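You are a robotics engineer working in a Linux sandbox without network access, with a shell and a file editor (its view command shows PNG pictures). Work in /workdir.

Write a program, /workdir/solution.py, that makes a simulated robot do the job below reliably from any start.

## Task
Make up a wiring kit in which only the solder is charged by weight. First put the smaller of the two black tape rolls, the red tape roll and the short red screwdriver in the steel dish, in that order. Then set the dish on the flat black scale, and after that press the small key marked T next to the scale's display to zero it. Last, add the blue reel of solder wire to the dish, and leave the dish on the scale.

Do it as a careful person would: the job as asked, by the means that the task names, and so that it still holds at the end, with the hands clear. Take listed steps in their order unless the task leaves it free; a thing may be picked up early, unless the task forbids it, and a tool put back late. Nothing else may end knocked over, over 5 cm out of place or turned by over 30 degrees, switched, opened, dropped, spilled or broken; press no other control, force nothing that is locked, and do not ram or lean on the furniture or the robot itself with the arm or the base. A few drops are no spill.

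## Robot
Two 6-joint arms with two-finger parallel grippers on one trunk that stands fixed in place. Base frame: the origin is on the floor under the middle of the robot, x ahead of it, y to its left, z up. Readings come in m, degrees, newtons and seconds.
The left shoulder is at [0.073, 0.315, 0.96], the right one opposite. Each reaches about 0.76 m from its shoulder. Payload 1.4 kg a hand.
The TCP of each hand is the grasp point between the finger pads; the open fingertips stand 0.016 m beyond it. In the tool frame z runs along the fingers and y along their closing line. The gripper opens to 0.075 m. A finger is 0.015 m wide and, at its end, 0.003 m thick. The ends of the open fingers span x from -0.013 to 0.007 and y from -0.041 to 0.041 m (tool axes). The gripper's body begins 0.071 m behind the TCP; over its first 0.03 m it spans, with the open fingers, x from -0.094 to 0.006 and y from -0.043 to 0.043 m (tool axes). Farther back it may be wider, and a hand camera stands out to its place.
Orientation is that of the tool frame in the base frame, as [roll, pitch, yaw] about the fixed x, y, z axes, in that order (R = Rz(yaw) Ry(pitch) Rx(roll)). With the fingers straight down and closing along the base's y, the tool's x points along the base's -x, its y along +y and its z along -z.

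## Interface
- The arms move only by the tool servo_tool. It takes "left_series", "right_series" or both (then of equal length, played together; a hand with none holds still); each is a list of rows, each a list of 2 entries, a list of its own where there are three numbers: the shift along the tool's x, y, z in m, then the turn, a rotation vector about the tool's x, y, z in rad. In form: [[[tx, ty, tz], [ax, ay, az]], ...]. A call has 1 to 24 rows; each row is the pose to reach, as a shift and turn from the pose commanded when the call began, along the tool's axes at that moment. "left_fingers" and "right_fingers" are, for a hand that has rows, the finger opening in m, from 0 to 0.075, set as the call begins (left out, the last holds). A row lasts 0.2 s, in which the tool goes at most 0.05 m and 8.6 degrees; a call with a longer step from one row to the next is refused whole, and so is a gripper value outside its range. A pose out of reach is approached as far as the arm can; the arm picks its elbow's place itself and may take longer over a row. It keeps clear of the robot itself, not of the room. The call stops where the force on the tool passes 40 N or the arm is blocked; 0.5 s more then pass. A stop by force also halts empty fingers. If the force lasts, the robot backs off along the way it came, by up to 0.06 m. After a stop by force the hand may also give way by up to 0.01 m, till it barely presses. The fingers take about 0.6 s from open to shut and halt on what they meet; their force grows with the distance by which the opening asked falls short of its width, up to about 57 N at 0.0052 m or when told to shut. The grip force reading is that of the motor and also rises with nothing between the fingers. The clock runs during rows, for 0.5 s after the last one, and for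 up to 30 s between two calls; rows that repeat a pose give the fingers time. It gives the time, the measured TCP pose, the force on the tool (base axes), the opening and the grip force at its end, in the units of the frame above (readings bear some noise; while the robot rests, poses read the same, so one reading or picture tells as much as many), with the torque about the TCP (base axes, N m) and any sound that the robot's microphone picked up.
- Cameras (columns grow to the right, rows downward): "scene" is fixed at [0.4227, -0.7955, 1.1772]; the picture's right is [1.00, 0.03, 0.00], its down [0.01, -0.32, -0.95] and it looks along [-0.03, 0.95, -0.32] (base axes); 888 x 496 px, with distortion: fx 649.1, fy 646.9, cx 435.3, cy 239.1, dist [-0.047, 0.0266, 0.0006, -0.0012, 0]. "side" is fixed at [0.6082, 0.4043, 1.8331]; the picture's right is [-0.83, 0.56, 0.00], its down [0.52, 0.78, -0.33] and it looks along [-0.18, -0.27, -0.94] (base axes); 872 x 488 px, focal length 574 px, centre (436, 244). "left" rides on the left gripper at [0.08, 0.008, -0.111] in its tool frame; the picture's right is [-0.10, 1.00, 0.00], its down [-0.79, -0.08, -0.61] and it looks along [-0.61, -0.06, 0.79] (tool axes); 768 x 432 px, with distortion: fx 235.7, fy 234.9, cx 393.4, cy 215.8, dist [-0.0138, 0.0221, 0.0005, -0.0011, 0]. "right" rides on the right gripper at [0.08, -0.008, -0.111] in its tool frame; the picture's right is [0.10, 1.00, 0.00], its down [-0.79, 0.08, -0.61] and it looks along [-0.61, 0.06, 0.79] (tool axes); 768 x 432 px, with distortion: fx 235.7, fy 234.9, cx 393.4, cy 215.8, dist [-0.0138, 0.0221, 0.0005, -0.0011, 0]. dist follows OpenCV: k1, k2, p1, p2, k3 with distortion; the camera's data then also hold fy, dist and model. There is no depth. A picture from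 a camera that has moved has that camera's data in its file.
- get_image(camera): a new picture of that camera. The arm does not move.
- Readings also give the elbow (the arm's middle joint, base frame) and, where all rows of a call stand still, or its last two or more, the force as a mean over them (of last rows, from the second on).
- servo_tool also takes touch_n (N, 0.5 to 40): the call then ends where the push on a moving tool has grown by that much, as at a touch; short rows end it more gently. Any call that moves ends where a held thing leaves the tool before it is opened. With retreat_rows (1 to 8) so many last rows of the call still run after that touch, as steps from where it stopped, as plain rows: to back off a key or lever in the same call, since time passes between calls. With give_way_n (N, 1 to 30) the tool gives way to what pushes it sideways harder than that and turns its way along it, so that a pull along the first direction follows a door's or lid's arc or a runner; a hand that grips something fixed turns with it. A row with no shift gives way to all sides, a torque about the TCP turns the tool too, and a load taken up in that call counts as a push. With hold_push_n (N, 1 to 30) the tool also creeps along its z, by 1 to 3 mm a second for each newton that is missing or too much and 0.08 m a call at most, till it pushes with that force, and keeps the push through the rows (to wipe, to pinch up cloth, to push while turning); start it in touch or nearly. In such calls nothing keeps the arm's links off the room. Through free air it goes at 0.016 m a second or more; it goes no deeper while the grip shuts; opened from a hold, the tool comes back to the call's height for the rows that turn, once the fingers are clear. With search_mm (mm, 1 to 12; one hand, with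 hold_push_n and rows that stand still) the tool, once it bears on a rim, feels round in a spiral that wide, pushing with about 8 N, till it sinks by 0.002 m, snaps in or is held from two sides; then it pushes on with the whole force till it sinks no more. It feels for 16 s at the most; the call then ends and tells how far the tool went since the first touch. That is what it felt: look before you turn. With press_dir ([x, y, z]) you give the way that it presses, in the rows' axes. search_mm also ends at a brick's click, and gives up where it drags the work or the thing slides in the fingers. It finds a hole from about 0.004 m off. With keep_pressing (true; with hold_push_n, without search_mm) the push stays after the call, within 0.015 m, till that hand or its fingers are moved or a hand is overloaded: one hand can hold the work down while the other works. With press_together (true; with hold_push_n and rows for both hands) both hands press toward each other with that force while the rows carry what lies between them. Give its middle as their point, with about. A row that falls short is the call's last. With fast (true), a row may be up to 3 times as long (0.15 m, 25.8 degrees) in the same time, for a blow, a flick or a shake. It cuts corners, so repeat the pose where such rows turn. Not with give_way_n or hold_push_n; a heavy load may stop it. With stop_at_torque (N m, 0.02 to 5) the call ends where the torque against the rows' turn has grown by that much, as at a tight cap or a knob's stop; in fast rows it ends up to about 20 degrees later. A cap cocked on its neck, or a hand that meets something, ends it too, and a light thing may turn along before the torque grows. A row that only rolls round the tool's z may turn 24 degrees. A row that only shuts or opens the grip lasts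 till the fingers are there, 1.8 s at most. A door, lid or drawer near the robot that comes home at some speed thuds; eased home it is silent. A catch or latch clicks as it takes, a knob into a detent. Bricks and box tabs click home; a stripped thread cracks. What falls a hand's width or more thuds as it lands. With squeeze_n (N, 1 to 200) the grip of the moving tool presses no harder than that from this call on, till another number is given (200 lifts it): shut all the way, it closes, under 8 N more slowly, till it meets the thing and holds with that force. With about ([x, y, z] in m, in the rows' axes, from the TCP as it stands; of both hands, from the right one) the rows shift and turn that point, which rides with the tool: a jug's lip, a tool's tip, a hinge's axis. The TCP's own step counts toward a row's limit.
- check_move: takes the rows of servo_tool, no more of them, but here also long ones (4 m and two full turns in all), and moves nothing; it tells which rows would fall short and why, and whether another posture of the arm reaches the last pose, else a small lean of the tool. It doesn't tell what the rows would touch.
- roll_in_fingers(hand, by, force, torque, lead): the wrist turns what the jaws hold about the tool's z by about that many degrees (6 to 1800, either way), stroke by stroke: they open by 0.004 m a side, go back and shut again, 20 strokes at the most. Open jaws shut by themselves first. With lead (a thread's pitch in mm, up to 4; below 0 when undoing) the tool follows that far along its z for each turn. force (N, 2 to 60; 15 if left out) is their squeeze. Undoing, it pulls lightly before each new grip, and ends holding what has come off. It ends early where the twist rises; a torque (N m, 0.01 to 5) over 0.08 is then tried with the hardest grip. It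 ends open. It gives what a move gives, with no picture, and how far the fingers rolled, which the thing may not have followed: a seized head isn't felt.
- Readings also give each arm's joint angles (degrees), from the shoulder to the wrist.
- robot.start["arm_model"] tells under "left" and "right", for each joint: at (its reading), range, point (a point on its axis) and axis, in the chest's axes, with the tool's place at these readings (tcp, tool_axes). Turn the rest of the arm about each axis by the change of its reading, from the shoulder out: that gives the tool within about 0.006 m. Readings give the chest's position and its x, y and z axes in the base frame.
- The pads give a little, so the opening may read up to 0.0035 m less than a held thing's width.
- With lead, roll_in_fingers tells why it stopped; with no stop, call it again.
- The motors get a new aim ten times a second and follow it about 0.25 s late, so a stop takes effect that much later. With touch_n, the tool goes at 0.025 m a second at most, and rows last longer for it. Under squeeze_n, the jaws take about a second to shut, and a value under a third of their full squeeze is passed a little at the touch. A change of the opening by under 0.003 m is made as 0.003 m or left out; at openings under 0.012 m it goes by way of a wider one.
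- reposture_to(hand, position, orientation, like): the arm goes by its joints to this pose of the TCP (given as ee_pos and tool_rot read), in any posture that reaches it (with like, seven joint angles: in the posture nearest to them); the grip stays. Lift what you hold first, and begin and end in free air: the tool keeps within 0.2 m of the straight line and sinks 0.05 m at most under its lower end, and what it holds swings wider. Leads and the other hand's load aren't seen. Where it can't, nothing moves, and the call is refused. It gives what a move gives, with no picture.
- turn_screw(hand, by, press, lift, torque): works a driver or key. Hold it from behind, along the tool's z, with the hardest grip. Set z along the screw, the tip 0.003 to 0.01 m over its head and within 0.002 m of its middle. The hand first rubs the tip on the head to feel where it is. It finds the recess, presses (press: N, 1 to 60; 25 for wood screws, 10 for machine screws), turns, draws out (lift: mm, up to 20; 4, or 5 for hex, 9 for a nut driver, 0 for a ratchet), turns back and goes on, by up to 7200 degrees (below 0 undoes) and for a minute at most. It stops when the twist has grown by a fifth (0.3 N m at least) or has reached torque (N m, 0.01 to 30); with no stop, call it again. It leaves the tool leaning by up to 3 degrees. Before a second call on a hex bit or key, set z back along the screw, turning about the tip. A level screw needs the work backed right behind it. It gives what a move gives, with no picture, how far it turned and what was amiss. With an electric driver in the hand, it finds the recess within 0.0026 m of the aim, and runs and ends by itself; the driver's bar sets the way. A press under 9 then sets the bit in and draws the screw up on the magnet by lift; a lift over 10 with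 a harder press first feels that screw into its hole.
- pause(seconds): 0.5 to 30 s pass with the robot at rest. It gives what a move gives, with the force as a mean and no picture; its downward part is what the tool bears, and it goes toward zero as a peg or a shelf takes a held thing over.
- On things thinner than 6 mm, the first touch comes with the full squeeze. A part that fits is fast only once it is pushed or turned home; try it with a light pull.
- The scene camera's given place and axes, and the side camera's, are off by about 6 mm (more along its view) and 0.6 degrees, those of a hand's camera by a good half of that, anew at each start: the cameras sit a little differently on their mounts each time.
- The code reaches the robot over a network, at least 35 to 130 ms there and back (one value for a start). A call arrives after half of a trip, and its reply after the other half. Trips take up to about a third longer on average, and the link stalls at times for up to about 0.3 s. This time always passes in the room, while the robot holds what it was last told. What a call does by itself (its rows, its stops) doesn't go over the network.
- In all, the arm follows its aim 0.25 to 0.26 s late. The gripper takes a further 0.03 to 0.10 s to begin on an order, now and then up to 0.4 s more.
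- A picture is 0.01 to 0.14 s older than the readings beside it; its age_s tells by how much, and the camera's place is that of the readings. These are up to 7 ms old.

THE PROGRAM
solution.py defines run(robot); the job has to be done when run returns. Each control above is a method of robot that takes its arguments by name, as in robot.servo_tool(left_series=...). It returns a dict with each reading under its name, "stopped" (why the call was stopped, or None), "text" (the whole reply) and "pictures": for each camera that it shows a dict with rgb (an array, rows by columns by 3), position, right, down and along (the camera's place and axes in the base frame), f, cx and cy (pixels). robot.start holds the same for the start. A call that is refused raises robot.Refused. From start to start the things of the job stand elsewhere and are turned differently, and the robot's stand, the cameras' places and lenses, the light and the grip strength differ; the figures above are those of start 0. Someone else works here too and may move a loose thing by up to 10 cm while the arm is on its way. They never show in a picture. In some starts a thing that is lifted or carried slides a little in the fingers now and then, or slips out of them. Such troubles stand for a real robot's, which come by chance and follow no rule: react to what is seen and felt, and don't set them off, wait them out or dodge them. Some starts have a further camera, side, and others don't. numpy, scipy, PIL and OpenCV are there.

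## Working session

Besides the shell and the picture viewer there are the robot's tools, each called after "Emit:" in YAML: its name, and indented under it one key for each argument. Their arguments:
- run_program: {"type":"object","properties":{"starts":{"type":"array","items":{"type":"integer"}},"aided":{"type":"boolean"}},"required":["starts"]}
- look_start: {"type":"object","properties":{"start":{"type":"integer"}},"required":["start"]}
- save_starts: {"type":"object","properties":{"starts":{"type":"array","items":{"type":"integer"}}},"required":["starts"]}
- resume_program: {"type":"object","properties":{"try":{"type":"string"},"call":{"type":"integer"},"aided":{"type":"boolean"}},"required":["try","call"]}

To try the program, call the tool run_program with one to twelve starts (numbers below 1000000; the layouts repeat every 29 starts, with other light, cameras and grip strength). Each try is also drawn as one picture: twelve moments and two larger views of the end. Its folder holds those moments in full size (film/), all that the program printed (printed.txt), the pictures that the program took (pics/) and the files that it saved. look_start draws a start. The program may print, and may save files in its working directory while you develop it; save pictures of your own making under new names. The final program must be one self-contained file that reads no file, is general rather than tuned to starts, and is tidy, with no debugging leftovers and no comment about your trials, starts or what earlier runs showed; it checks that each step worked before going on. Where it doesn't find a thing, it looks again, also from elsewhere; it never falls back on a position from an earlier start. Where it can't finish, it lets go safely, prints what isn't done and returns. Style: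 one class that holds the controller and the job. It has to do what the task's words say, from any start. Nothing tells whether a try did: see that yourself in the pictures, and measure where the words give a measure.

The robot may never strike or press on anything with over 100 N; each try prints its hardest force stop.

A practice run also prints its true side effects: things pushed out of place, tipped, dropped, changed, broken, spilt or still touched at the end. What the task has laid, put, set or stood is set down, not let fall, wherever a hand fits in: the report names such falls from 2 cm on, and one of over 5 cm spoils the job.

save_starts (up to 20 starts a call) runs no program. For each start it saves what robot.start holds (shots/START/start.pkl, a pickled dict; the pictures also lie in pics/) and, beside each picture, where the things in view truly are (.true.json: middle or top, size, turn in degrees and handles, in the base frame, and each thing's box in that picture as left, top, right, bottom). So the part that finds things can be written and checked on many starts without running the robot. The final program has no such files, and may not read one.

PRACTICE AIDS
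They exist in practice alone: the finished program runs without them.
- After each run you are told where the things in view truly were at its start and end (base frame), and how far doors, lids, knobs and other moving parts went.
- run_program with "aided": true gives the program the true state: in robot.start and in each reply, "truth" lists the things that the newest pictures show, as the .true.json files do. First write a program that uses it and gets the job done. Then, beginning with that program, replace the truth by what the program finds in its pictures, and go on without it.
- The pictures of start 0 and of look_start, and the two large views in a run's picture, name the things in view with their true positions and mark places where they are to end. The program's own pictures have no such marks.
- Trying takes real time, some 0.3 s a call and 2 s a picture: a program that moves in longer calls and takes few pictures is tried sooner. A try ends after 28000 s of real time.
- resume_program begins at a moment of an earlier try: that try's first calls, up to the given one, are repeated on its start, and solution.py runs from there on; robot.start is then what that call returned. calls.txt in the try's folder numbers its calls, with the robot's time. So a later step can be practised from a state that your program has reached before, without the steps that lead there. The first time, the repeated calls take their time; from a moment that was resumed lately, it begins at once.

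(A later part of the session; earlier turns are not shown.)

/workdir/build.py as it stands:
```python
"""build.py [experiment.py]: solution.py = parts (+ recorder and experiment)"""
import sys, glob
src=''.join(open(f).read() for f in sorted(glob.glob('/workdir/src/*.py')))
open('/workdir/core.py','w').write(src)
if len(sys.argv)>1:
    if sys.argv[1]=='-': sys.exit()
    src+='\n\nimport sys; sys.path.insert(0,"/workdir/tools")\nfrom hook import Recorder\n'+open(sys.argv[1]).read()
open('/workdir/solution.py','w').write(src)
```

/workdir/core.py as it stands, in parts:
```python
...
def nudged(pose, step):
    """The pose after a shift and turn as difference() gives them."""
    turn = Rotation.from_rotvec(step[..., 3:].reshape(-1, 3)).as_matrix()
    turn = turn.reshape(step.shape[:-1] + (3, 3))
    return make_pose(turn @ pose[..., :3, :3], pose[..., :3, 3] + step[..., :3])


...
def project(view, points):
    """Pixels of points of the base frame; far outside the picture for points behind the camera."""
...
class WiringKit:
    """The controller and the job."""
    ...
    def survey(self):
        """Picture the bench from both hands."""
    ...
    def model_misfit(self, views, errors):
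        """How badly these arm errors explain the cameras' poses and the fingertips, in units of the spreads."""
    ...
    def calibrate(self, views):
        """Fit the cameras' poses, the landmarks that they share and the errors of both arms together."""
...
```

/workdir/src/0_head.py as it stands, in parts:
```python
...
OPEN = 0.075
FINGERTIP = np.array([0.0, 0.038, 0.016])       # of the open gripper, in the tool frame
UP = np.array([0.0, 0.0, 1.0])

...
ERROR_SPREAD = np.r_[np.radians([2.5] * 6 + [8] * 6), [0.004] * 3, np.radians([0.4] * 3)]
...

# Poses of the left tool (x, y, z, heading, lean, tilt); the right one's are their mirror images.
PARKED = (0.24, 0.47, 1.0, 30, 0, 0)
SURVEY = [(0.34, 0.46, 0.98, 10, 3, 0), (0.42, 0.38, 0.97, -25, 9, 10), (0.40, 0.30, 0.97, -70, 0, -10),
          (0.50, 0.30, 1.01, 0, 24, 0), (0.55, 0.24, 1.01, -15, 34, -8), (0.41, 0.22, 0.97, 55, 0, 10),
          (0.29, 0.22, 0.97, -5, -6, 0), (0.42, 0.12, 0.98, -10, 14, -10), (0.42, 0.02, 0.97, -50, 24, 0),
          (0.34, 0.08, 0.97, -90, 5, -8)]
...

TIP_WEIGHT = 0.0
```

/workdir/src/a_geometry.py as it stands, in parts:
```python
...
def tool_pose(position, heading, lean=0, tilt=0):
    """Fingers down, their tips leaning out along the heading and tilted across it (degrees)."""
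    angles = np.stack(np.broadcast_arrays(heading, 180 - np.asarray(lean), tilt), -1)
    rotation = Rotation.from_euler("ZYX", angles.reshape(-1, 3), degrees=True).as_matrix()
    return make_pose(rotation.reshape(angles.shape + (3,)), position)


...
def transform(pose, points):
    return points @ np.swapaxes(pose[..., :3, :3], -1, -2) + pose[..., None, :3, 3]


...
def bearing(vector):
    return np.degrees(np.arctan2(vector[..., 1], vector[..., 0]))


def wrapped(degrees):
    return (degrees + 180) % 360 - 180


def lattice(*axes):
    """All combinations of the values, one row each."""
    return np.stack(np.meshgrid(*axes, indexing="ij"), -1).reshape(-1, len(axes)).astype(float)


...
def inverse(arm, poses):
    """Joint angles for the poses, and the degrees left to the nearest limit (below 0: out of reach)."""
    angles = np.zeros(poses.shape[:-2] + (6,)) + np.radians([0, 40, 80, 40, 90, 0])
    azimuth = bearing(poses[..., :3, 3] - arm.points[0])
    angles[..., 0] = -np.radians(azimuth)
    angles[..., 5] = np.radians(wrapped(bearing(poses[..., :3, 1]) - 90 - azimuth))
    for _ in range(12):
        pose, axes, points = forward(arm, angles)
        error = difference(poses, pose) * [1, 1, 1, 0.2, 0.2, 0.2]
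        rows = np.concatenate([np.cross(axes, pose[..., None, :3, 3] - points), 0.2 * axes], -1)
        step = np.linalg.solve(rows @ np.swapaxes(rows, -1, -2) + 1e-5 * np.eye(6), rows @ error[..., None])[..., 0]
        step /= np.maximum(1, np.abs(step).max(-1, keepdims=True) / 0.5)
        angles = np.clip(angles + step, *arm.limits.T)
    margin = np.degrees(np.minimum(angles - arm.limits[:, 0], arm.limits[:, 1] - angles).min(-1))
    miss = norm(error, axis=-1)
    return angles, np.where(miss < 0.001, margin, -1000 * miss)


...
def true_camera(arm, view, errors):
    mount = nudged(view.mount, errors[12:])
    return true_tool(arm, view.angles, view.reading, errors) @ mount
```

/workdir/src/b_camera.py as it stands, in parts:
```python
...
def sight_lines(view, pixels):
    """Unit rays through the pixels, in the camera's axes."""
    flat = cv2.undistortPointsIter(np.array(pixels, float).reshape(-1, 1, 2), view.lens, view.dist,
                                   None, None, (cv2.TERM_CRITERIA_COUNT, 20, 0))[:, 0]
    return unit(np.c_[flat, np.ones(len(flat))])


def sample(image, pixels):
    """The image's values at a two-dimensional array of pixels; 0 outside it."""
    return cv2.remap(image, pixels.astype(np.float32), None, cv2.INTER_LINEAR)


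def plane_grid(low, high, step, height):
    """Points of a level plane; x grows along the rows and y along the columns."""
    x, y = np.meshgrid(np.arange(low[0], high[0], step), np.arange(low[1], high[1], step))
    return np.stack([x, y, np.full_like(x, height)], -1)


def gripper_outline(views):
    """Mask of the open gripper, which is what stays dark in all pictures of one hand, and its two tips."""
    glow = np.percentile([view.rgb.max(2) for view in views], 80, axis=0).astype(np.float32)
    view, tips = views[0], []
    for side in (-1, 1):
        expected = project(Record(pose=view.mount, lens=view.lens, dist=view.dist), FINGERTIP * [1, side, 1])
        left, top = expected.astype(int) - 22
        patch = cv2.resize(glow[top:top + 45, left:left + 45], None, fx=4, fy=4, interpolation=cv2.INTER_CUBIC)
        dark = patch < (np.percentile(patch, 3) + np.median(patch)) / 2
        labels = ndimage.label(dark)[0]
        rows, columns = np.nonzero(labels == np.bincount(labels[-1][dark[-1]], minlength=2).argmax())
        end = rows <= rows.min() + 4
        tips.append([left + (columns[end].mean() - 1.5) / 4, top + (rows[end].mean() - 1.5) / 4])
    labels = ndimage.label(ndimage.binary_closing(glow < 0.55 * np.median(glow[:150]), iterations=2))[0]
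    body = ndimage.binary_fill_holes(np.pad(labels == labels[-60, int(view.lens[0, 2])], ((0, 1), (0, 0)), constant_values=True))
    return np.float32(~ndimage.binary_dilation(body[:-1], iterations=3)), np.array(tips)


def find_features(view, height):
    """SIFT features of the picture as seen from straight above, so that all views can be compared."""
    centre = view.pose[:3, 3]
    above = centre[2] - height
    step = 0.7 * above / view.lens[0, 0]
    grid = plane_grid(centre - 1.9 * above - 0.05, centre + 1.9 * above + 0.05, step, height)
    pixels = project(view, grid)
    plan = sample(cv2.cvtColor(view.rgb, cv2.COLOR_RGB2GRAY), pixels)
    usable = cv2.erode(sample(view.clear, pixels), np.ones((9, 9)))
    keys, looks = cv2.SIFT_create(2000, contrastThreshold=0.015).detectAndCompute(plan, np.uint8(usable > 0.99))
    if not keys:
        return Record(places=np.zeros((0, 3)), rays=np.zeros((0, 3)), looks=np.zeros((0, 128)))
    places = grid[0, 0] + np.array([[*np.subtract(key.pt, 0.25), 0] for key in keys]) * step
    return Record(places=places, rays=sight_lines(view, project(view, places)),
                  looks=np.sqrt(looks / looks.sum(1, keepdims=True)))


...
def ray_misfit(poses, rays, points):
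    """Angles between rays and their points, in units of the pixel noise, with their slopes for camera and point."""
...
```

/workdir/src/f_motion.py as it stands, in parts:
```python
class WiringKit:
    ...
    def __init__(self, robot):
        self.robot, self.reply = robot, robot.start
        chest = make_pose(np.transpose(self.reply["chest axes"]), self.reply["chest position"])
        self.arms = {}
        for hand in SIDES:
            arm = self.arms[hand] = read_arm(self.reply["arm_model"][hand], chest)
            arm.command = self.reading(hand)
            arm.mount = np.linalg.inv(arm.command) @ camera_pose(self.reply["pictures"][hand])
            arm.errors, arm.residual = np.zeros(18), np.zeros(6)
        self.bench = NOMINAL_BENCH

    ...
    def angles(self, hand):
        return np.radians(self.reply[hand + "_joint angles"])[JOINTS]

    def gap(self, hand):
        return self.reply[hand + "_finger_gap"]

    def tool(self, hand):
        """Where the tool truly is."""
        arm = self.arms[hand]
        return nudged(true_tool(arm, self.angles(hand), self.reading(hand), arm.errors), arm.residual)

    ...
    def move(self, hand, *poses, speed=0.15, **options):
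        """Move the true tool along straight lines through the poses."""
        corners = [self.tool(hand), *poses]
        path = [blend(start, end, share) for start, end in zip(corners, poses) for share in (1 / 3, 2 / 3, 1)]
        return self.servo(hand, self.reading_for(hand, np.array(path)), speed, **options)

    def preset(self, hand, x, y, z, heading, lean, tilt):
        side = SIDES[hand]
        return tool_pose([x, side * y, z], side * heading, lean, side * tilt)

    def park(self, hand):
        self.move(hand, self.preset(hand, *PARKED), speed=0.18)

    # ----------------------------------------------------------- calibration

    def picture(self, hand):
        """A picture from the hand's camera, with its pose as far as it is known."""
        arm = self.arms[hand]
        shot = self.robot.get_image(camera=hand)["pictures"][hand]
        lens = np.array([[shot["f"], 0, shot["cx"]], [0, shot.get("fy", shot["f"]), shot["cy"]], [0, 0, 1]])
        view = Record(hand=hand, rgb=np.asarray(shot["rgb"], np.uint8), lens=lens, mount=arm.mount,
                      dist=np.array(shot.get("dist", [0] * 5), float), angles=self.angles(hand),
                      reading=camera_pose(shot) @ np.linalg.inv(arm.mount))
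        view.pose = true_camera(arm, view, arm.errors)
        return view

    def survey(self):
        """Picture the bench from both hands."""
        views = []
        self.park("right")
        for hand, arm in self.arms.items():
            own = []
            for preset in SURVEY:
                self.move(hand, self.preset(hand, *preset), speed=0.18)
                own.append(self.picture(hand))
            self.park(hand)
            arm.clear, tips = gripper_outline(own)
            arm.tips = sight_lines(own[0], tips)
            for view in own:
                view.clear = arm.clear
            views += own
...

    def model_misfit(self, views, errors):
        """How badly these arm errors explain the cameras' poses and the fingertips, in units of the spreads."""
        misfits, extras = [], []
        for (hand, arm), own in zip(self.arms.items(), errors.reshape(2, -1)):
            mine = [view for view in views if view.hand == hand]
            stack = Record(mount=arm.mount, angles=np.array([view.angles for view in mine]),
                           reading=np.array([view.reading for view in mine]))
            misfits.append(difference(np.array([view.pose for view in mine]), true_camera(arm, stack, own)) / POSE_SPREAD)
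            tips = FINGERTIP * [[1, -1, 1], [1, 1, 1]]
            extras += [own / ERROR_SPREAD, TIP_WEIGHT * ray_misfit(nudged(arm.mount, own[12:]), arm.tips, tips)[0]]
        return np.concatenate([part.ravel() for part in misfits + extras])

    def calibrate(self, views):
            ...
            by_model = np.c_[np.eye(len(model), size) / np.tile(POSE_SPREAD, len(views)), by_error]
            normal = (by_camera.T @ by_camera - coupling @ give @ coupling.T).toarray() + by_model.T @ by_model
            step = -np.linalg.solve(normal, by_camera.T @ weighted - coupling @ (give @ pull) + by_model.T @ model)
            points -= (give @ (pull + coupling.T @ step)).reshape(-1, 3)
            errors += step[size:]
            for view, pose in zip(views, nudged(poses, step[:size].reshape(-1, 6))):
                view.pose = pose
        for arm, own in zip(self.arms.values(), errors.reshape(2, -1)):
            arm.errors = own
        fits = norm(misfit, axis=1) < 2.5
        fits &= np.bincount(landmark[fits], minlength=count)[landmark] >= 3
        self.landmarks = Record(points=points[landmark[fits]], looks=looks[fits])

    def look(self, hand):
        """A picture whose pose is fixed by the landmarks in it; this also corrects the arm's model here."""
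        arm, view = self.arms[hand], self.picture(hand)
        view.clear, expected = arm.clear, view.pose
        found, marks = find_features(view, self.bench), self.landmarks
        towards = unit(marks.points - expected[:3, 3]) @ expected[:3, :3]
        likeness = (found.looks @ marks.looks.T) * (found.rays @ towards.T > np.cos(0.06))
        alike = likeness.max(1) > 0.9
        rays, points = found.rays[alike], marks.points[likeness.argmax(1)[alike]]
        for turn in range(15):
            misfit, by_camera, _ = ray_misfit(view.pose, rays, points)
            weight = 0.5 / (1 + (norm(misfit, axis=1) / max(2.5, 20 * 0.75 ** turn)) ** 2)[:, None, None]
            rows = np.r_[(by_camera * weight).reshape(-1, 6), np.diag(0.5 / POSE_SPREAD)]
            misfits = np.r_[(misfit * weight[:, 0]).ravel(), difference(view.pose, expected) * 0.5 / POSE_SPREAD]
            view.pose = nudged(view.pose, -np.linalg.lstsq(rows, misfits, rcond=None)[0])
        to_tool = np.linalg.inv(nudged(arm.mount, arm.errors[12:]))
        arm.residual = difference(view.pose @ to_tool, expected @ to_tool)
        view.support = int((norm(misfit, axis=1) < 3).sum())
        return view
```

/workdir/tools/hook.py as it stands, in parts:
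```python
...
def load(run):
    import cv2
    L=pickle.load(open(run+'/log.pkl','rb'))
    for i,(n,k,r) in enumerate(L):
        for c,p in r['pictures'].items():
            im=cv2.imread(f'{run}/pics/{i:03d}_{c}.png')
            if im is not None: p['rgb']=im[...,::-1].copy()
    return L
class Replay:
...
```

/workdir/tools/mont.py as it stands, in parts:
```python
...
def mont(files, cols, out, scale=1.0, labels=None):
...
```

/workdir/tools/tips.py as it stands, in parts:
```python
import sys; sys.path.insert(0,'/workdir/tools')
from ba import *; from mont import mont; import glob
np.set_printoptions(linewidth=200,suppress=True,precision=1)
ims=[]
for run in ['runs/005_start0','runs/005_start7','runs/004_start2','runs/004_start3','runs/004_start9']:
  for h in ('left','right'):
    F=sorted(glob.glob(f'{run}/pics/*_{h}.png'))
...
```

View /workdir/view/a.png

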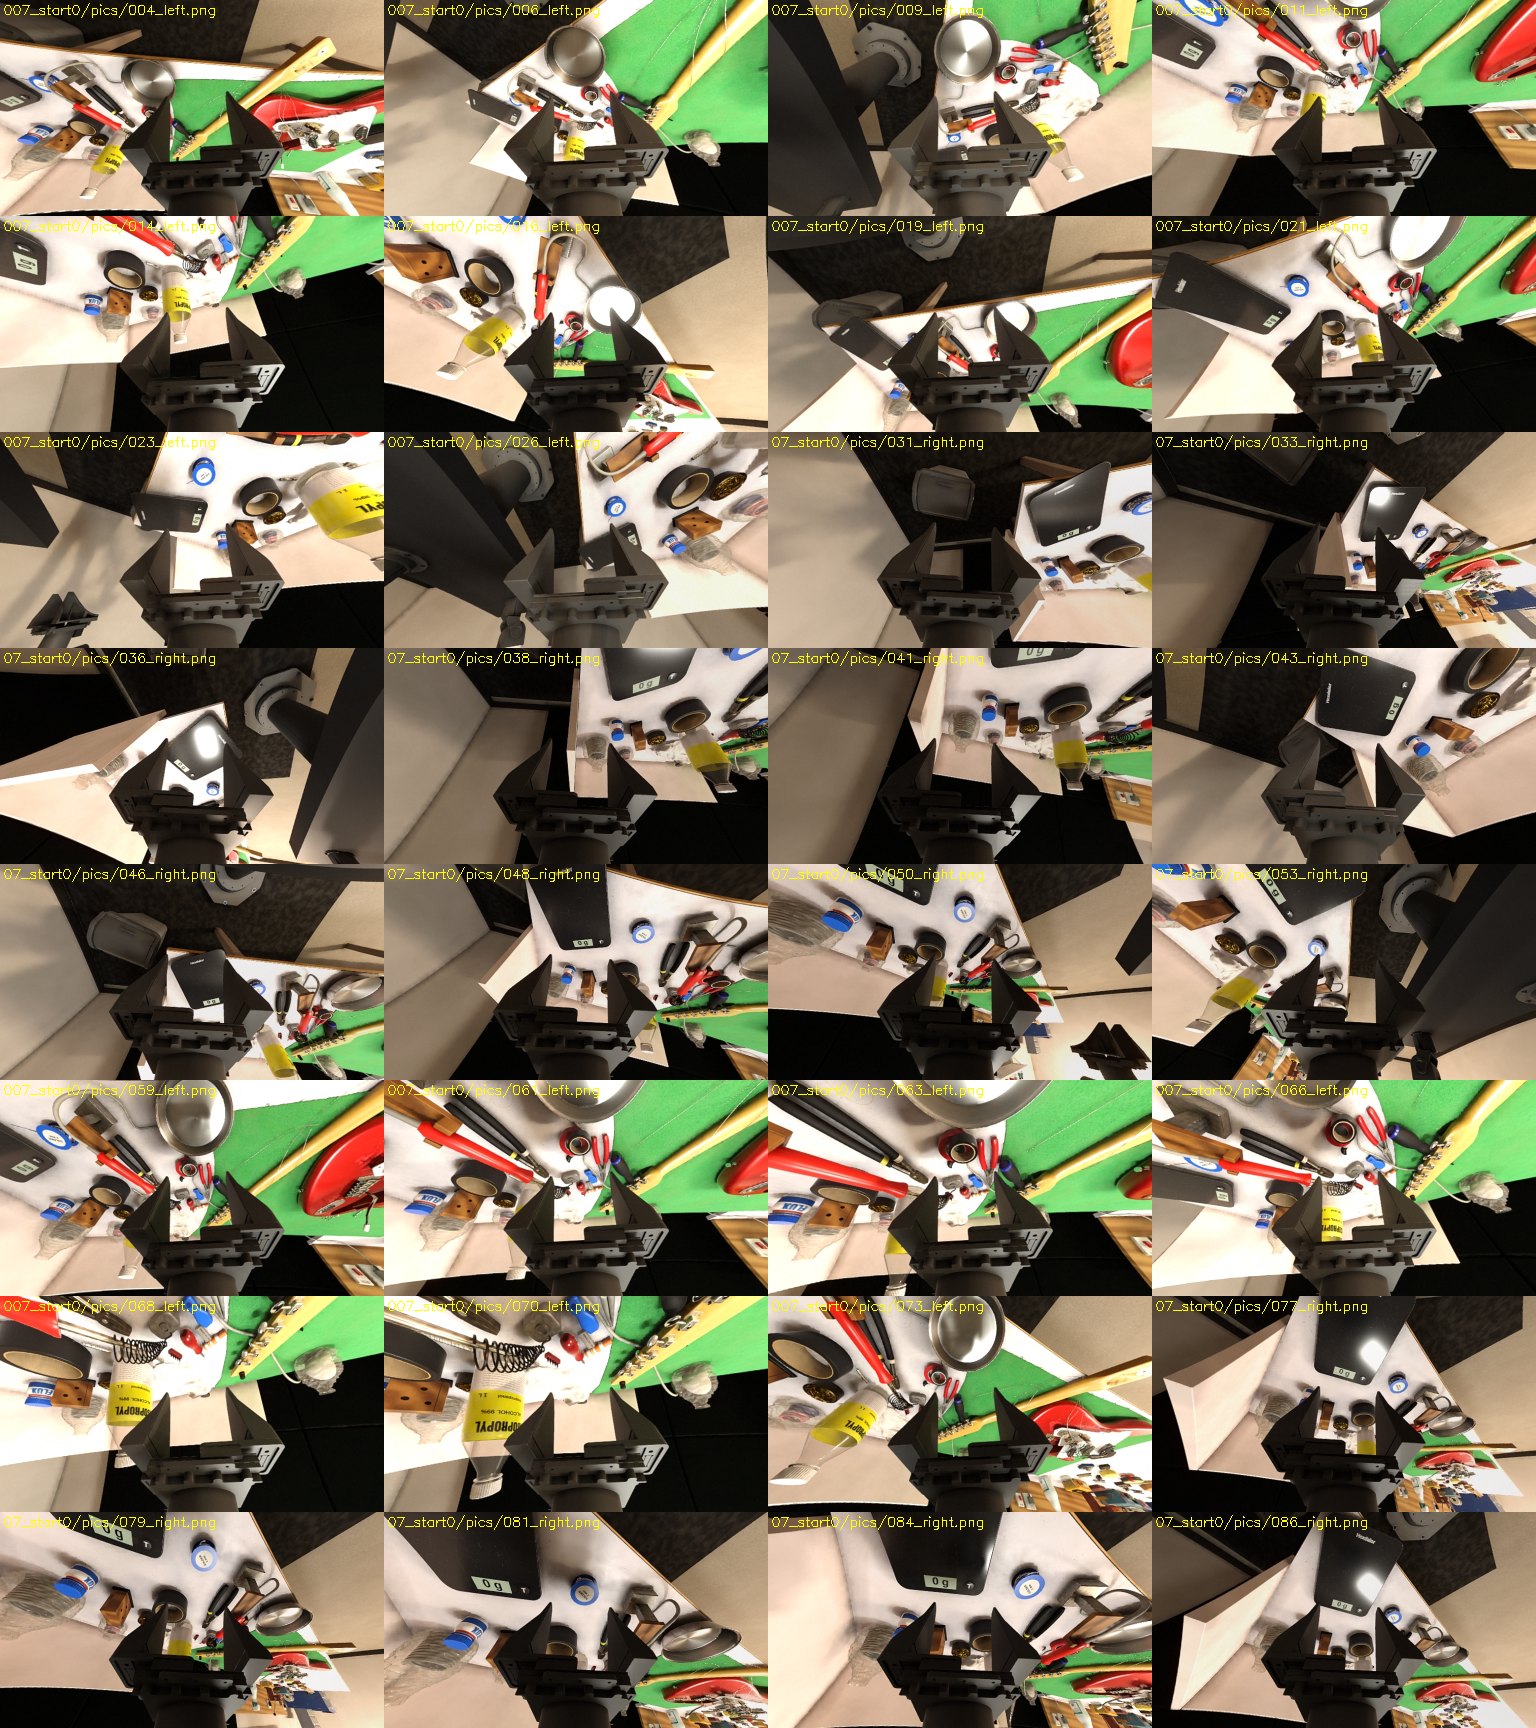

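```bash
cd /workdir; python3 - <<'E'
s=open('tools/hook.py').read()
s=s.replace('''    for i,(n,k,r) in enumerate(L):
        for c,p in r['pictures'].items():
            im=cv2.imread(f'{run}/pics/{i:03d}_{c}.png')
            if im is not None: p['rgb']=im[...,::-1].copy()''','''    import glob
    F={c:sorted(glob.glob(f'{run}/pics/*_{c}.png'),key=lambda f:int(f.split('/')[-1].split('_')[0])) for c in ('left','right','side','scene')}
    for i,(n,k,r) in enumerate(L):
        for c,p in r['pictures'].items():
            if F[c]: p['rgb']=cv2.imread(F[c].pop(0))[...,::-1].copy()''')
open('tools/hook.py','w').write(s)
E
cat > tools/dev.py <<'E'
import sys, time, pickle, glob, os; sys.path[:0]=['/workdir','/workdir/tools']
import core; from core import *
from hook import *; from mont import mont
np.set_printoptions(linewidth=200,suppress=True,precision=1)
def surveyed(run):
    R=Replay(run); k=WiringKit(R); return R,k,k.survey()
E
python3 - <<'E'
import sys; sys.path.insert(0,'tools')
from dev import *
import cProfile,pstats
t=time.time(); R,k,V=surveyed('runs/007_start0'); print(time.time()-t)
pr=cProfile.Profile(); pr.enable(); k.calibrate(V); pr.disable(); pstats.Stats(pr).sort_stats('cumtime').print_stats(9)
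for h,a in k.arms.items():
    print(h,np.degrees(a.errors[:12]),a.errors[12:15]*1e3,np.degrees(a.errors[15:]))
    m=nudged(a.mount,a.errors[12:]); r=a.tips@m[:3,:3].T; print(' tips at z=16:',(m[:3,3]+r*((0.016-m[2,3])/r[:,2:]))*1e3)
print((k.model_misfit(V,np.r_[k.arms['left'].errors,k.arms['right'].errors])[:120].reshape(-1,6)).std(0))
z=np.unique(k.landmarks.points,axis=0)[:,2]; print(len(z),np.histogram(z,np.arange(0.75,0.785,0.001))[0])
ims=[]
for v in (V[0],V[11]):
    im=v.rgb[...,::-1].copy(); im[v.clear<.5,2]=150
    for p in project(Record(pose=np.eye(4),lens=v.lens,dist=v.dist),k.arms[v.hand].tips): cv2.circle(im,tuple(int(round(x)) for x in p),2,(0,255,0))
    ims.append(im)
mont(ims,2,'view/a.png')
E
```

```text
1.123823642730713
         1668921 function calls (1668647 primitive calls) in 25.664 seconds

   Ordered by: cumulative time
   List reduced from 404 to 9 due to restriction <9>

   ncalls  tottime  percall  cumtime  percall filename:lineno(function)
        1    0.138    0.138   25.664   25.664 /workdir/core.py:407(calibrate)
       20    0.114    0.006   15.675    0.784 /workdir/core.py:225(find_features)
       20   10.482    0.524   10.482    0.524 {method 'detectAndCompute' of 'cv2.Feature2D' objects}
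        1    0.007    0.007    7.003    7.003 /workdir/core.py:260(link_features)
      190    0.870    0.005    6.979    0.037 /workdir/core.py:242(match_features)
      172    4.863    0.028    4.863    0.028 {findEssentialMat}
       40    3.389    0.085    3.749    0.094 /workdir/core.py:176(project)
       36    0.006    0.000    2.354    0.065 /workdir/core.py:288(slopes)
     1332    0.003    0.000    2.346    0.002 /workdir/core.py:429(<lambda>)


left [-0.5  0.5  0.7  0.7 -1.2 -0.3  0.  -0.1 -1.3 -6.8 -9.9 -2.8] [ 4.4  0.8 -5.1] [-0.  -0.2 -0. ]
 tips at z=16: [[  6.3 -37.4  16. ]
 [  6.2  41.4  16. ]]
right [ 0.3  0.6 -0.3  0.8 -0.1  2.5  0.  -0.6 -1.2 -7.1 -7.2 -3. ] [ 2.2  0.6 -5.3] [0.2 0.2 0. ]
 tips at z=16: [[  5.5 -40.2  16. ]
 [  5.6  37.7  16. ]]
[0.5 0.6 0.6 0.5 0.6 0.9]
405 [ 7  6 11  9 13 12  3 11  6  5  4 10  7  7 11  9  8  8  6 16 17 12  9 12  5  3  9  6  6 15 13  4  6  8  3]
```

View /workdir/view/a.png

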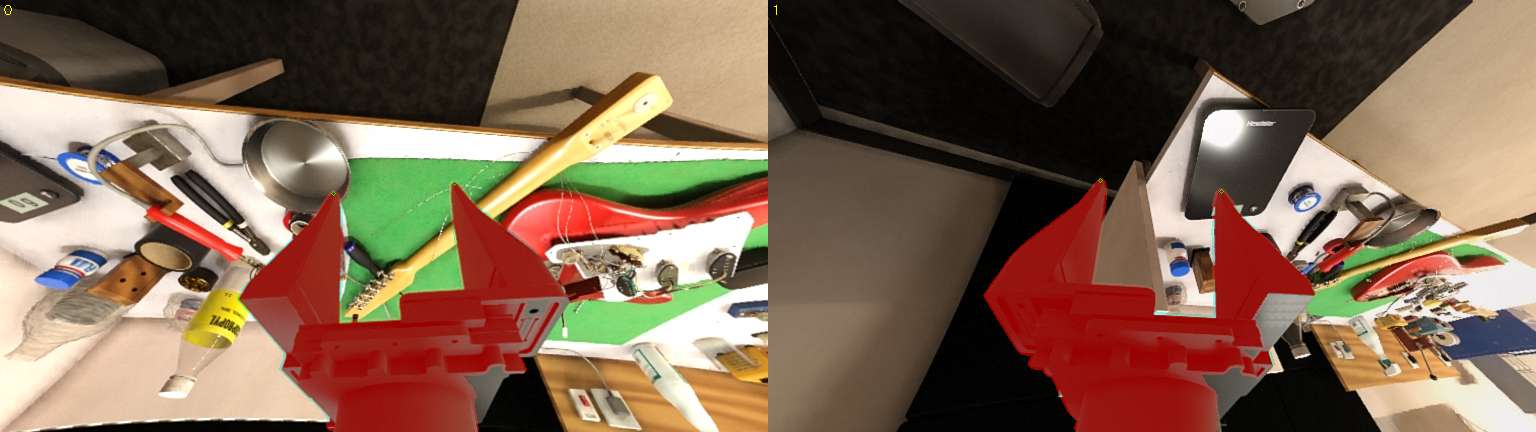

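```bash
cd /workdir/src; python3 - <<'E'
s=open('0_head.py').read()
s=s.replace('''FINGERTIP = np.array([0.0, 0.038, 0.016])       # of the open gripper, in the tool frame
''','''FINGERTIPS = np.array([[0.006, -0.039, 0.016], [0.006, 0.039, 0.016]])      # as the hand's camera sees them, open
FINGER = [(0.016, -0.004, 0.003), (-0.004, -0.02, 0.008), (-0.035, -0.046, 0.017), (-0.047, -0.085, 0.02),
          (-0.066, -0.094, 0.024)]              # sections in the tool frame: z, far side's x, thickness
FINGER_BACK = 0.006                             # x of the straight side, which faces the camera
''')
s=s.replace("TIP_WEIGHT = 0.0\n","")
s=s.replace('''# Poses of the left tool (x, y, z, heading, lean, tilt); the right one's are their mirror images.
PARKED = (0.24, 0.47, 1.0, 30, 0, 0)
''','''# Poses of the tools above all clutter: x, y, z, heading, lean, tilt.
PARKED = {"left": (0.24, 0.47, 1.0, 30, 0, 0), "right": (0.24, -0.47, 1.0, -30, 0, 0)}
''')
a=s.index('SURVEY = '); b=s.index('NOMINAL_BENCH')
s=s[:a]+'''SURVEY = {"left": [(0.38, 0.44, 0.97, 0, 3, 0), (0.48, 0.40, 0.98, -65, 2, 22), (0.40, 0.30, 0.97, -75, 0, -8),
                   (0.45, 0.30, 0.97, -5, 10, 0), (0.56, 0.30, 1.01, -75, 0, 32), (0.54, 0.28, 1.01, 70, 0, -28),
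                   (0.41, 0.22, 0.97, 50, 0, 8), (0.42, 0.12, 0.98, -10, 14, -10), (0.44, 0.04, 0.98, -50, 26, 0),
                   (0.36, 0.06, 0.97, -90, 5, 0)],
          "right": [(0.38, -0.36, 0.98, 15, 2, 0), (0.42, -0.28, 0.98, 70, 0, -8), (0.44, -0.22, 0.98, 0, 10, 8),
                    (0.40, -0.20, 0.97, -55, 0, -6), (0.50, -0.12, 1.01, -45, 8, 30), (0.52, -0.10, 1.01, 85, 14, -26),
                    (0.40, -0.04, 0.97, 10, 10, 8), (0.42, 0.06, 0.98, 50, 32, 0), (0.36, 0.0, 0.97, 100, 8, -4)]}
'''+s[b:]
open('0_head.py','w').write(s)

s=open('b_camera.py').read()
a=s.index('def gripper_outline'); b=s.index('def find_features')
s=s[:a]+'''def gripper_parts(gap):
    """Corners of the convex parts of the gripper, in the tool frame."""
    parts = [lattice([-0.094, FINGER_BACK], [-0.05, 0.05], [-0.064, -0.095]), lattice([-0.075, 0], [-0.034, 0.034], [-0.08, -0.16])]
    for side in (-1, 1):
        sections = [lattice([far, FINGER_BACK], side * (gap / 2 + np.array([0, thick])), [z]) for z, far, thick in FINGER]
        parts += [np.concatenate(pair) for pair in zip(sections, sections[1:])]
    return parts


def clear_part(view, mount, gap):
    """Mask of the pixels that the gripper does not hide."""
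    mask = np.ones(view.rgb.shape[:2], np.float32)
    for part in gripper_parts(gap):
        corners = project(Record(pose=mount, lens=view.lens, dist=view.dist), part)
        cv2.fillConvexPoly(mask, cv2.convexHull(np.int32(corners.round())), 0)
    return cv2.erode(mask, np.ones((5, 5)))


def find_fingertips(views):
    """Rays to the tips of the open fingers, which are what stays dark in all pictures of one hand."""
    view, tips = views[0], []
    for expected in project(Record(pose=view.mount, lens=view.lens, dist=view.dist), FINGERTIPS):
        left, top = expected.astype(int) - 22
        patch = np.percentile([each.rgb[top:top + 45, left:left + 45].max(2) for each in views], 80, axis=0)
        patch = cv2.resize(patch, None, fx=4, fy=4, interpolation=cv2.INTER_CUBIC)
        dark = patch < (np.percentile(patch, 3) + np.median(patch)) / 2
        labels = ndimage.label(dark)[0]
        rows, columns = np.nonzero(labels == np.bincount(labels[-1][dark[-1]], minlength=2).argmax())
        end = rows <= rows.min() + 4
        tips.append([left + (columns[end].mean() - 1.5) / 4, top + (rows[end].mean() - 1.5) / 4])
    return sight_lines(view, tips)


'''+s[b:]
s=s.replace('''    grid = plane_grid(centre - 1.9 * above - 0.05, centre + 1.9 * above + 0.05, step, height)
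    pixels''','''    grid = plane_grid(centre - 1.9 * above - 0.05, centre + 1.9 * above + 0.05, 10 * step, height)
    seen = grid[sample(view.clear, project(view, grid)) > 0]
    grid = plane_grid(seen.min(0), seen.max(0) + step, step, height)
    pixels''')
open('b_camera.py','w').write(s)

s=open('f_motion.py').read()
a=s.index('    def preset'); b=s.index('    # ----------------------------------------------------------- calibration')
s=s[:a]+'''    def park(self, hand):
        self.move(hand, tool_pose(PARKED[hand][:3], *PARKED[hand][3:]), speed=0.18)

'''+s[b:]
a=s.index('        view.pose = true_camera(arm, view, arm.errors)'); b=s.index('    def model_misfit')
s=s[:a]+'''        view.pose = true_camera(arm, view, arm.errors)
        view.clear = clear_part(view, nudged(arm.mount, arm.errors[12:]), self.gap(hand))
        return view

    def survey(self):
        """Picture the bench from both hands."""
        views = []
        self.park("right")
        for hand, arm in self.arms.items():
            for place in SURVEY[hand]:
                self.move(hand, tool_pose(place[:3], *place[3:]), speed=0.18)
                views.append(self.picture(hand))
            self.park(hand)
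            arm.tips = find_fingertips([view for view in views if view.hand == hand])
        return views

'''+s[b:]
s=s.replace('''            tips = FINGERTIP * [[1, -1, 1], [1, 1, 1]]
            extras += [own / ERROR_SPREAD, TIP_WEIGHT * ray_misfit(nudged(arm.mount, own[12:]), arm.tips, tips)[0]]''','''            extras += [own / ERROR_SPREAD, ray_misfit(nudged(arm.mount, own[12:]), arm.tips, FINGERTIPS)[0] / 1.5]''')
s=s.replace('''            arm.errors = own
''','''            arm.errors = own
        for view in views:
            view.clear = clear_part(view, nudged(view.mount, self.arms[view.hand].errors[12:]), OPEN)
''')
s=s.replace("view.clear, expected = arm.clear, view.pose","expected = view.pose")
open('f_motion.py','w').write(s)
E
cd ..; python3 build.py -; python3 - <<'E'
import sys; sys.path.insert(0,'tools')
from dev import *
R=Replay('runs/007_start0'); k=WiringKit(R)
for h in SURVEY:
  for s in SURVEY[h]:
    P=tool_pose(s[:3],*s[3:]); q,m=inverse(k.arms[h],P); pts=transform(P,np.concatenate(gripper_parts(OPEN))); c=P@k.arms[h].mount
    print(h,s,np.degrees(q),m.round(1),'cam',c[:3,3].round(2).tolist(),'maxx below 1.01',pts[pts[:,2]<1.01][:,0].max().round(2) if (pts[:,2]<1.01).any() else None)
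E
```

```text
left (0.38, 0.44, 0.97, 0, 3, 0) [-21.5  23.7  77.7  75.8  88.9 -21.5] 12.2 cam [0.29, 0.45, 1.08] maxx below 1.01 0.42
left (0.48, 0.4, 0.98, -65, 2, 22) [-10.4  75.8  14.   88.   83.  -77.4] -183.9 cam [0.49, 0.5, 1.08] maxx below 1.01 0.58
left (0.4, 0.3, 0.97, -75, 0, -8) [  8.4  11.1  95.1  66.4  93.2 -66.8] 21.6 cam [0.37, 0.38, 1.08] maxx below 1.01 0.45
left (0.45, 0.3, 0.97, -5, 10, 0) [ 0.2 27.  72.4 70.6 89.2 -4.7] 17.4 cam [0.35, 0.32, 1.06] maxx below 1.01 0.47
left (0.56, 0.3, 1.01, -75, 0, 32) [  2.1  93.6  14.   88.   81.5 -75.6] -323.1 cam [0.6, 0.4, 1.1] maxx below 1.01 0.6
left (0.54, 0.28, 1.01, 70, 0, -28) [ 0.4 88.8 14.  88.  98.7 72.7] -283.6 cam [0.55, 0.19, 1.11] maxx below 1.01 0.59
left (0.41, 0.22, 0.97, 50, 0, 8) [ 5.  17.9 86.6 69.  85.4 55.3] 19.0 cam [0.34, 0.17, 1.08] maxx below 1.01 0.46
left (0.42, 0.12, 0.98, -10, 14, -10) [ 30.3  30.   66.   74.3 104.2  20.3] 13.7 cam [0.31, 0.13, 1.07] maxx below 1.01 0.44
left (0.44, 0.04, 0.98, -50, 26, 0) [ 33.2  28.5  69.9  56.6  82.7 -15.2] 31.4 cam [0.37, 0.14, 1.04] maxx below 1.01 0.49
left (0.36, 0.06, 0.97, -90, 5, 0) [ 41.9  28.9  69.8  78.   86.3 -47.9] 10.0 cam [0.37, 0.15, 1.07] maxx below 1.01 0.41
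right (0.38, -0.36, 0.98, 15, 2, 0) [ -8.   19.   82.   77.2  89.2 -23. ] 10.8 cam [0.3, -0.39, 1.09] maxx below 1.01 0.41
right (0.42, -0.28, 0.98, 70, 0, -8) [  7.7  31.9  64.   88.   86.3 -62.6] -17.5 cam [0.42, -0.36, 1.09] maxx below 1.01 0.49
right (0.44, -0.22, 0.98, 0, 10, 8) [ 14.6  29.   67.4  75.9 100.3  14.6] 12.1 cam [0.34, -0.21, 1.08] maxx below 1.01 0.46
right (0.4, -0.2, 0.97, -55, 0, -6) [ 8.7 16.7 87.9 70.  87.3 63.8] 18.0 cam [0.34, -0.15, 1.08] maxx below 1.01 0.45
right (0.5, -0.12, 1.01, -45, 8, 30) [ 23.2  87.6  14.   88.  108.5  72. ] -274.5 cam [0.47, -0.02, 1.1] maxx below 1.01 0.55
right (0.52, -0.1, 1.01, 85, 14, -26) [ 20.4  87.4  14.   88.   66.8 -68.2] -267.6 cam [0.57, -0.21, 1.08] maxx below 1.01 0.56
right (0.4, -0.04, 0.97, 10, 10, 8) [ 39.2  43.3  46.4  85.5 101.8  29.3] 2.5 cam [0.3, -0.05, 1.07] maxx below 1.01 0.43
right (0.42, 0.06, 0.98, 50, 32, 0) [44.5 34.3 62.8 51.  87.1 -4.7] 37.0 cam [0.35, -0.04, 1.03] maxx below 1.01 0.46
right (0.36, 0.0, 0.97, 100, 8, -4) [ 30.5  16.3  92.7  87.1  72.5 118. ] -597.2 cam [0.39, -0.09, 1.07] maxx below 1.01 0.42
```

```bash
cd /workdir/src; python3 - <<'E'
s=open('a_geometry.py').read()
s=s.replace('''    angles[..., 0] = -np.radians(azimuth)
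    angles[..., 5] = np.radians(wrapped(bearing(poses[..., :3, 1]) - 90 - azimuth))''','''    angles[..., 0] = np.radians(azimuth) * arm.axes[0, 2]
    angles[..., 5] = np.radians(wrapped(azimuth + 90 - bearing(poses[..., :3, 1]))) * (arm.axes[5] @ arm.tool[:3, 2])''')
open('a_geometry.py','w').write(s)
s=open('0_head.py').read()
a=s.index('SURVEY = '); b=s.index('NOMINAL_BENCH')
s=s[:a]+'''SURVEY = {"left": [(0.38, 0.44, 0.97, 0, 3, 0), (0.49, 0.40, 0.99, -65, 2, -20), (0.40, 0.30, 0.97, -75, 0, -6),
                   (0.45, 0.30, 0.97, -5, 10, 0), (0.57, 0.30, 1.01, -75, 0, -30), (0.55, 0.27, 1.01, 70, 0, 28),
                   (0.41, 0.22, 0.97, 50, 0, 8), (0.42, 0.12, 0.98, -10, 14, -10), (0.44, 0.04, 0.98, -50, 26, 0),
                   (0.36, 0.06, 0.97, -90, 5, -4)],
          "right": [(0.38, -0.36, 0.98, 15, 2, 0), (0.42, -0.28, 0.99, 70, 0, 12), (0.44, -0.22, 0.98, 0, 10, -6),
                    (0.40, -0.20, 0.97, -55, 0, -6), (0.50, -0.10, 1.01, -45, 8, -26), (0.52, -0.12, 1.01, 85, 10, 26),
                    (0.40, -0.04, 0.97, 10, 14, -8), (0.42, 0.06, 0.98, 50, 32, 0), (0.36, 0.0, 0.97, 100, 8, 12)]}
'''+s[b:]
open('0_head.py','w').write(s)
E
cd ..; python3 build.py exp/e1.py; python3 - <<'E'
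import sys; sys.path.insert(0,'tools')
from dev import *
R=Replay('runs/007_start0'); k=WiringKit(R)
for h in SURVEY:
  for s in SURVEY[h]:
    P=tool_pose(s[:3],*s[3:]); q,m=inverse(k.arms[h],P); pts=transform(P,np.concatenate(gripper_parts(OPEN))); c=P@k.arms[h].mount
    print(h,s,np.degrees(q),m.round(1),'cam',c[:3,3].round(2).tolist(),'maxx below 1.01',pts[pts[:,2]<1.01][:,0].max().round(2) if (pts[:,2]<1.01).any() else None)
E
```

```text
left (0.38, 0.44, 0.97, 0, 3, 0) [-21.5  23.7  77.7  75.8  88.9 -21.5] 12.2 cam [0.29, 0.45, 1.08] maxx below 1.01 0.42
left (0.49, 0.4, 0.99, -65, 2, -20) [ -5.9  22.3  78.5  59.7  94.6 -71.4] 28.3 cam [0.43, 0.46, 1.09] maxx below 1.01 0.53
left (0.4, 0.3, 0.97, -75, 0, -6) [  8.   12.8  92.9  68.8  92.3 -67.1] 19.2 cam [0.38, 0.38, 1.08] maxx below 1.01 0.45
left (0.45, 0.3, 0.97, -5, 10, 0) [ 0.2 27.  72.4 70.6 89.2 -4.7] 17.4 cam [0.35, 0.32, 1.06] maxx below 1.01 0.47
left (0.57, 0.3, 1.01, -75, 0, -30) [  8.3  32.4  63.1  56.6 101.4 -69.6] 31.4 cam [0.5, 0.37, 1.11] maxx below 1.01 0.55
left (0.55, 0.27, 1.01, 70, 0, 28) [-5.  29.8 66.2 58.3 78.5 67.6] 29.7 cam [0.47, 0.21, 1.1] maxx below 1.01 0.53
left (0.41, 0.22, 0.97, 50, 0, 8) [ 5.  17.9 86.6 69.  85.4 55.3] 19.0 cam [0.34, 0.17, 1.08] maxx below 1.01 0.46
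left (0.42, 0.12, 0.98, -10, 14, -10) [ 30.3  30.   66.   74.3 104.2  20.3] 13.7 cam [0.31, 0.13, 1.07] maxx below 1.01 0.44
left (0.44, 0.04, 0.98, -50, 26, 0) [ 33.2  28.5  69.9  56.6  82.7 -15.2] 31.4 cam [0.37, 0.14, 1.04] maxx below 1.01 0.49
left (0.36, 0.06, 0.97, -90, 5, -4) [ 43.1  25.7  74.7  73.3  89.1 -46.7] 14.7 cam [0.36, 0.15, 1.07] maxx below 1.01 0.41
right (0.38, -0.36, 0.98, 15, 2, 0) [ -8.   19.   82.   77.2  89.2 -23. ] 10.8 cam [0.3, -0.39, 1.09] maxx below 1.01 0.41
right (0.42, -0.28, 0.99, 70, 0, 12) [ 12.1  14.3  87.3  68.2  96.3 -58.5] 19.8 cam [0.38, -0.35, 1.1] maxx below 1.01 0.47
right (0.44, -0.22, 0.98, 0, 10, -6) [ 9.  25.7 72.2 71.2 85.6  8.9] 16.8 cam [0.34, -0.24, 1.07] maxx below 1.01 0.46
right (0.4, -0.2, 0.97, -55, 0, -6) [ 8.7 16.7 87.9 70.  87.3 63.8] 18.0 cam [0.34, -0.15, 1.08] maxx below 1.01 0.45
right (0.5, -0.1, 1.01, -45, 8, -26) [18.1 27.7 67.7 57.9 85.  62.4] 30.1 cam [0.39, -0.07, 1.09] maxx below 1.01 0.49
right (0.52, -0.12, 1.01, 85, 10, 26) [ 27.7  31.3  62.2  59.4  96.  -56.5] 28.6 cam [0.47, -0.21, 1.1] maxx below 1.01 0.49
right (0.4, -0.04, 0.97, 10, 14, -8) [34.4 29.2 69.8 65.  88.4 23.7] 23.0 cam [0.3, -0.08, 1.06] maxx below 1.01 0.45
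right (0.42, 0.06, 0.98, 50, 32, 0) [44.5 34.3 62.8 51.  87.1 -4.7] 37.0 cam [0.35, -0.04, 1.03] maxx below 1.01 0.46
right (0.36, 0.0, 0.97, 100, 8, 12) [ 50.2  26.9  73.8  65.   91.7 -49.2] 23.0 cam [0.36, -0.1, 1.07] maxx below 1.01 0.4
```

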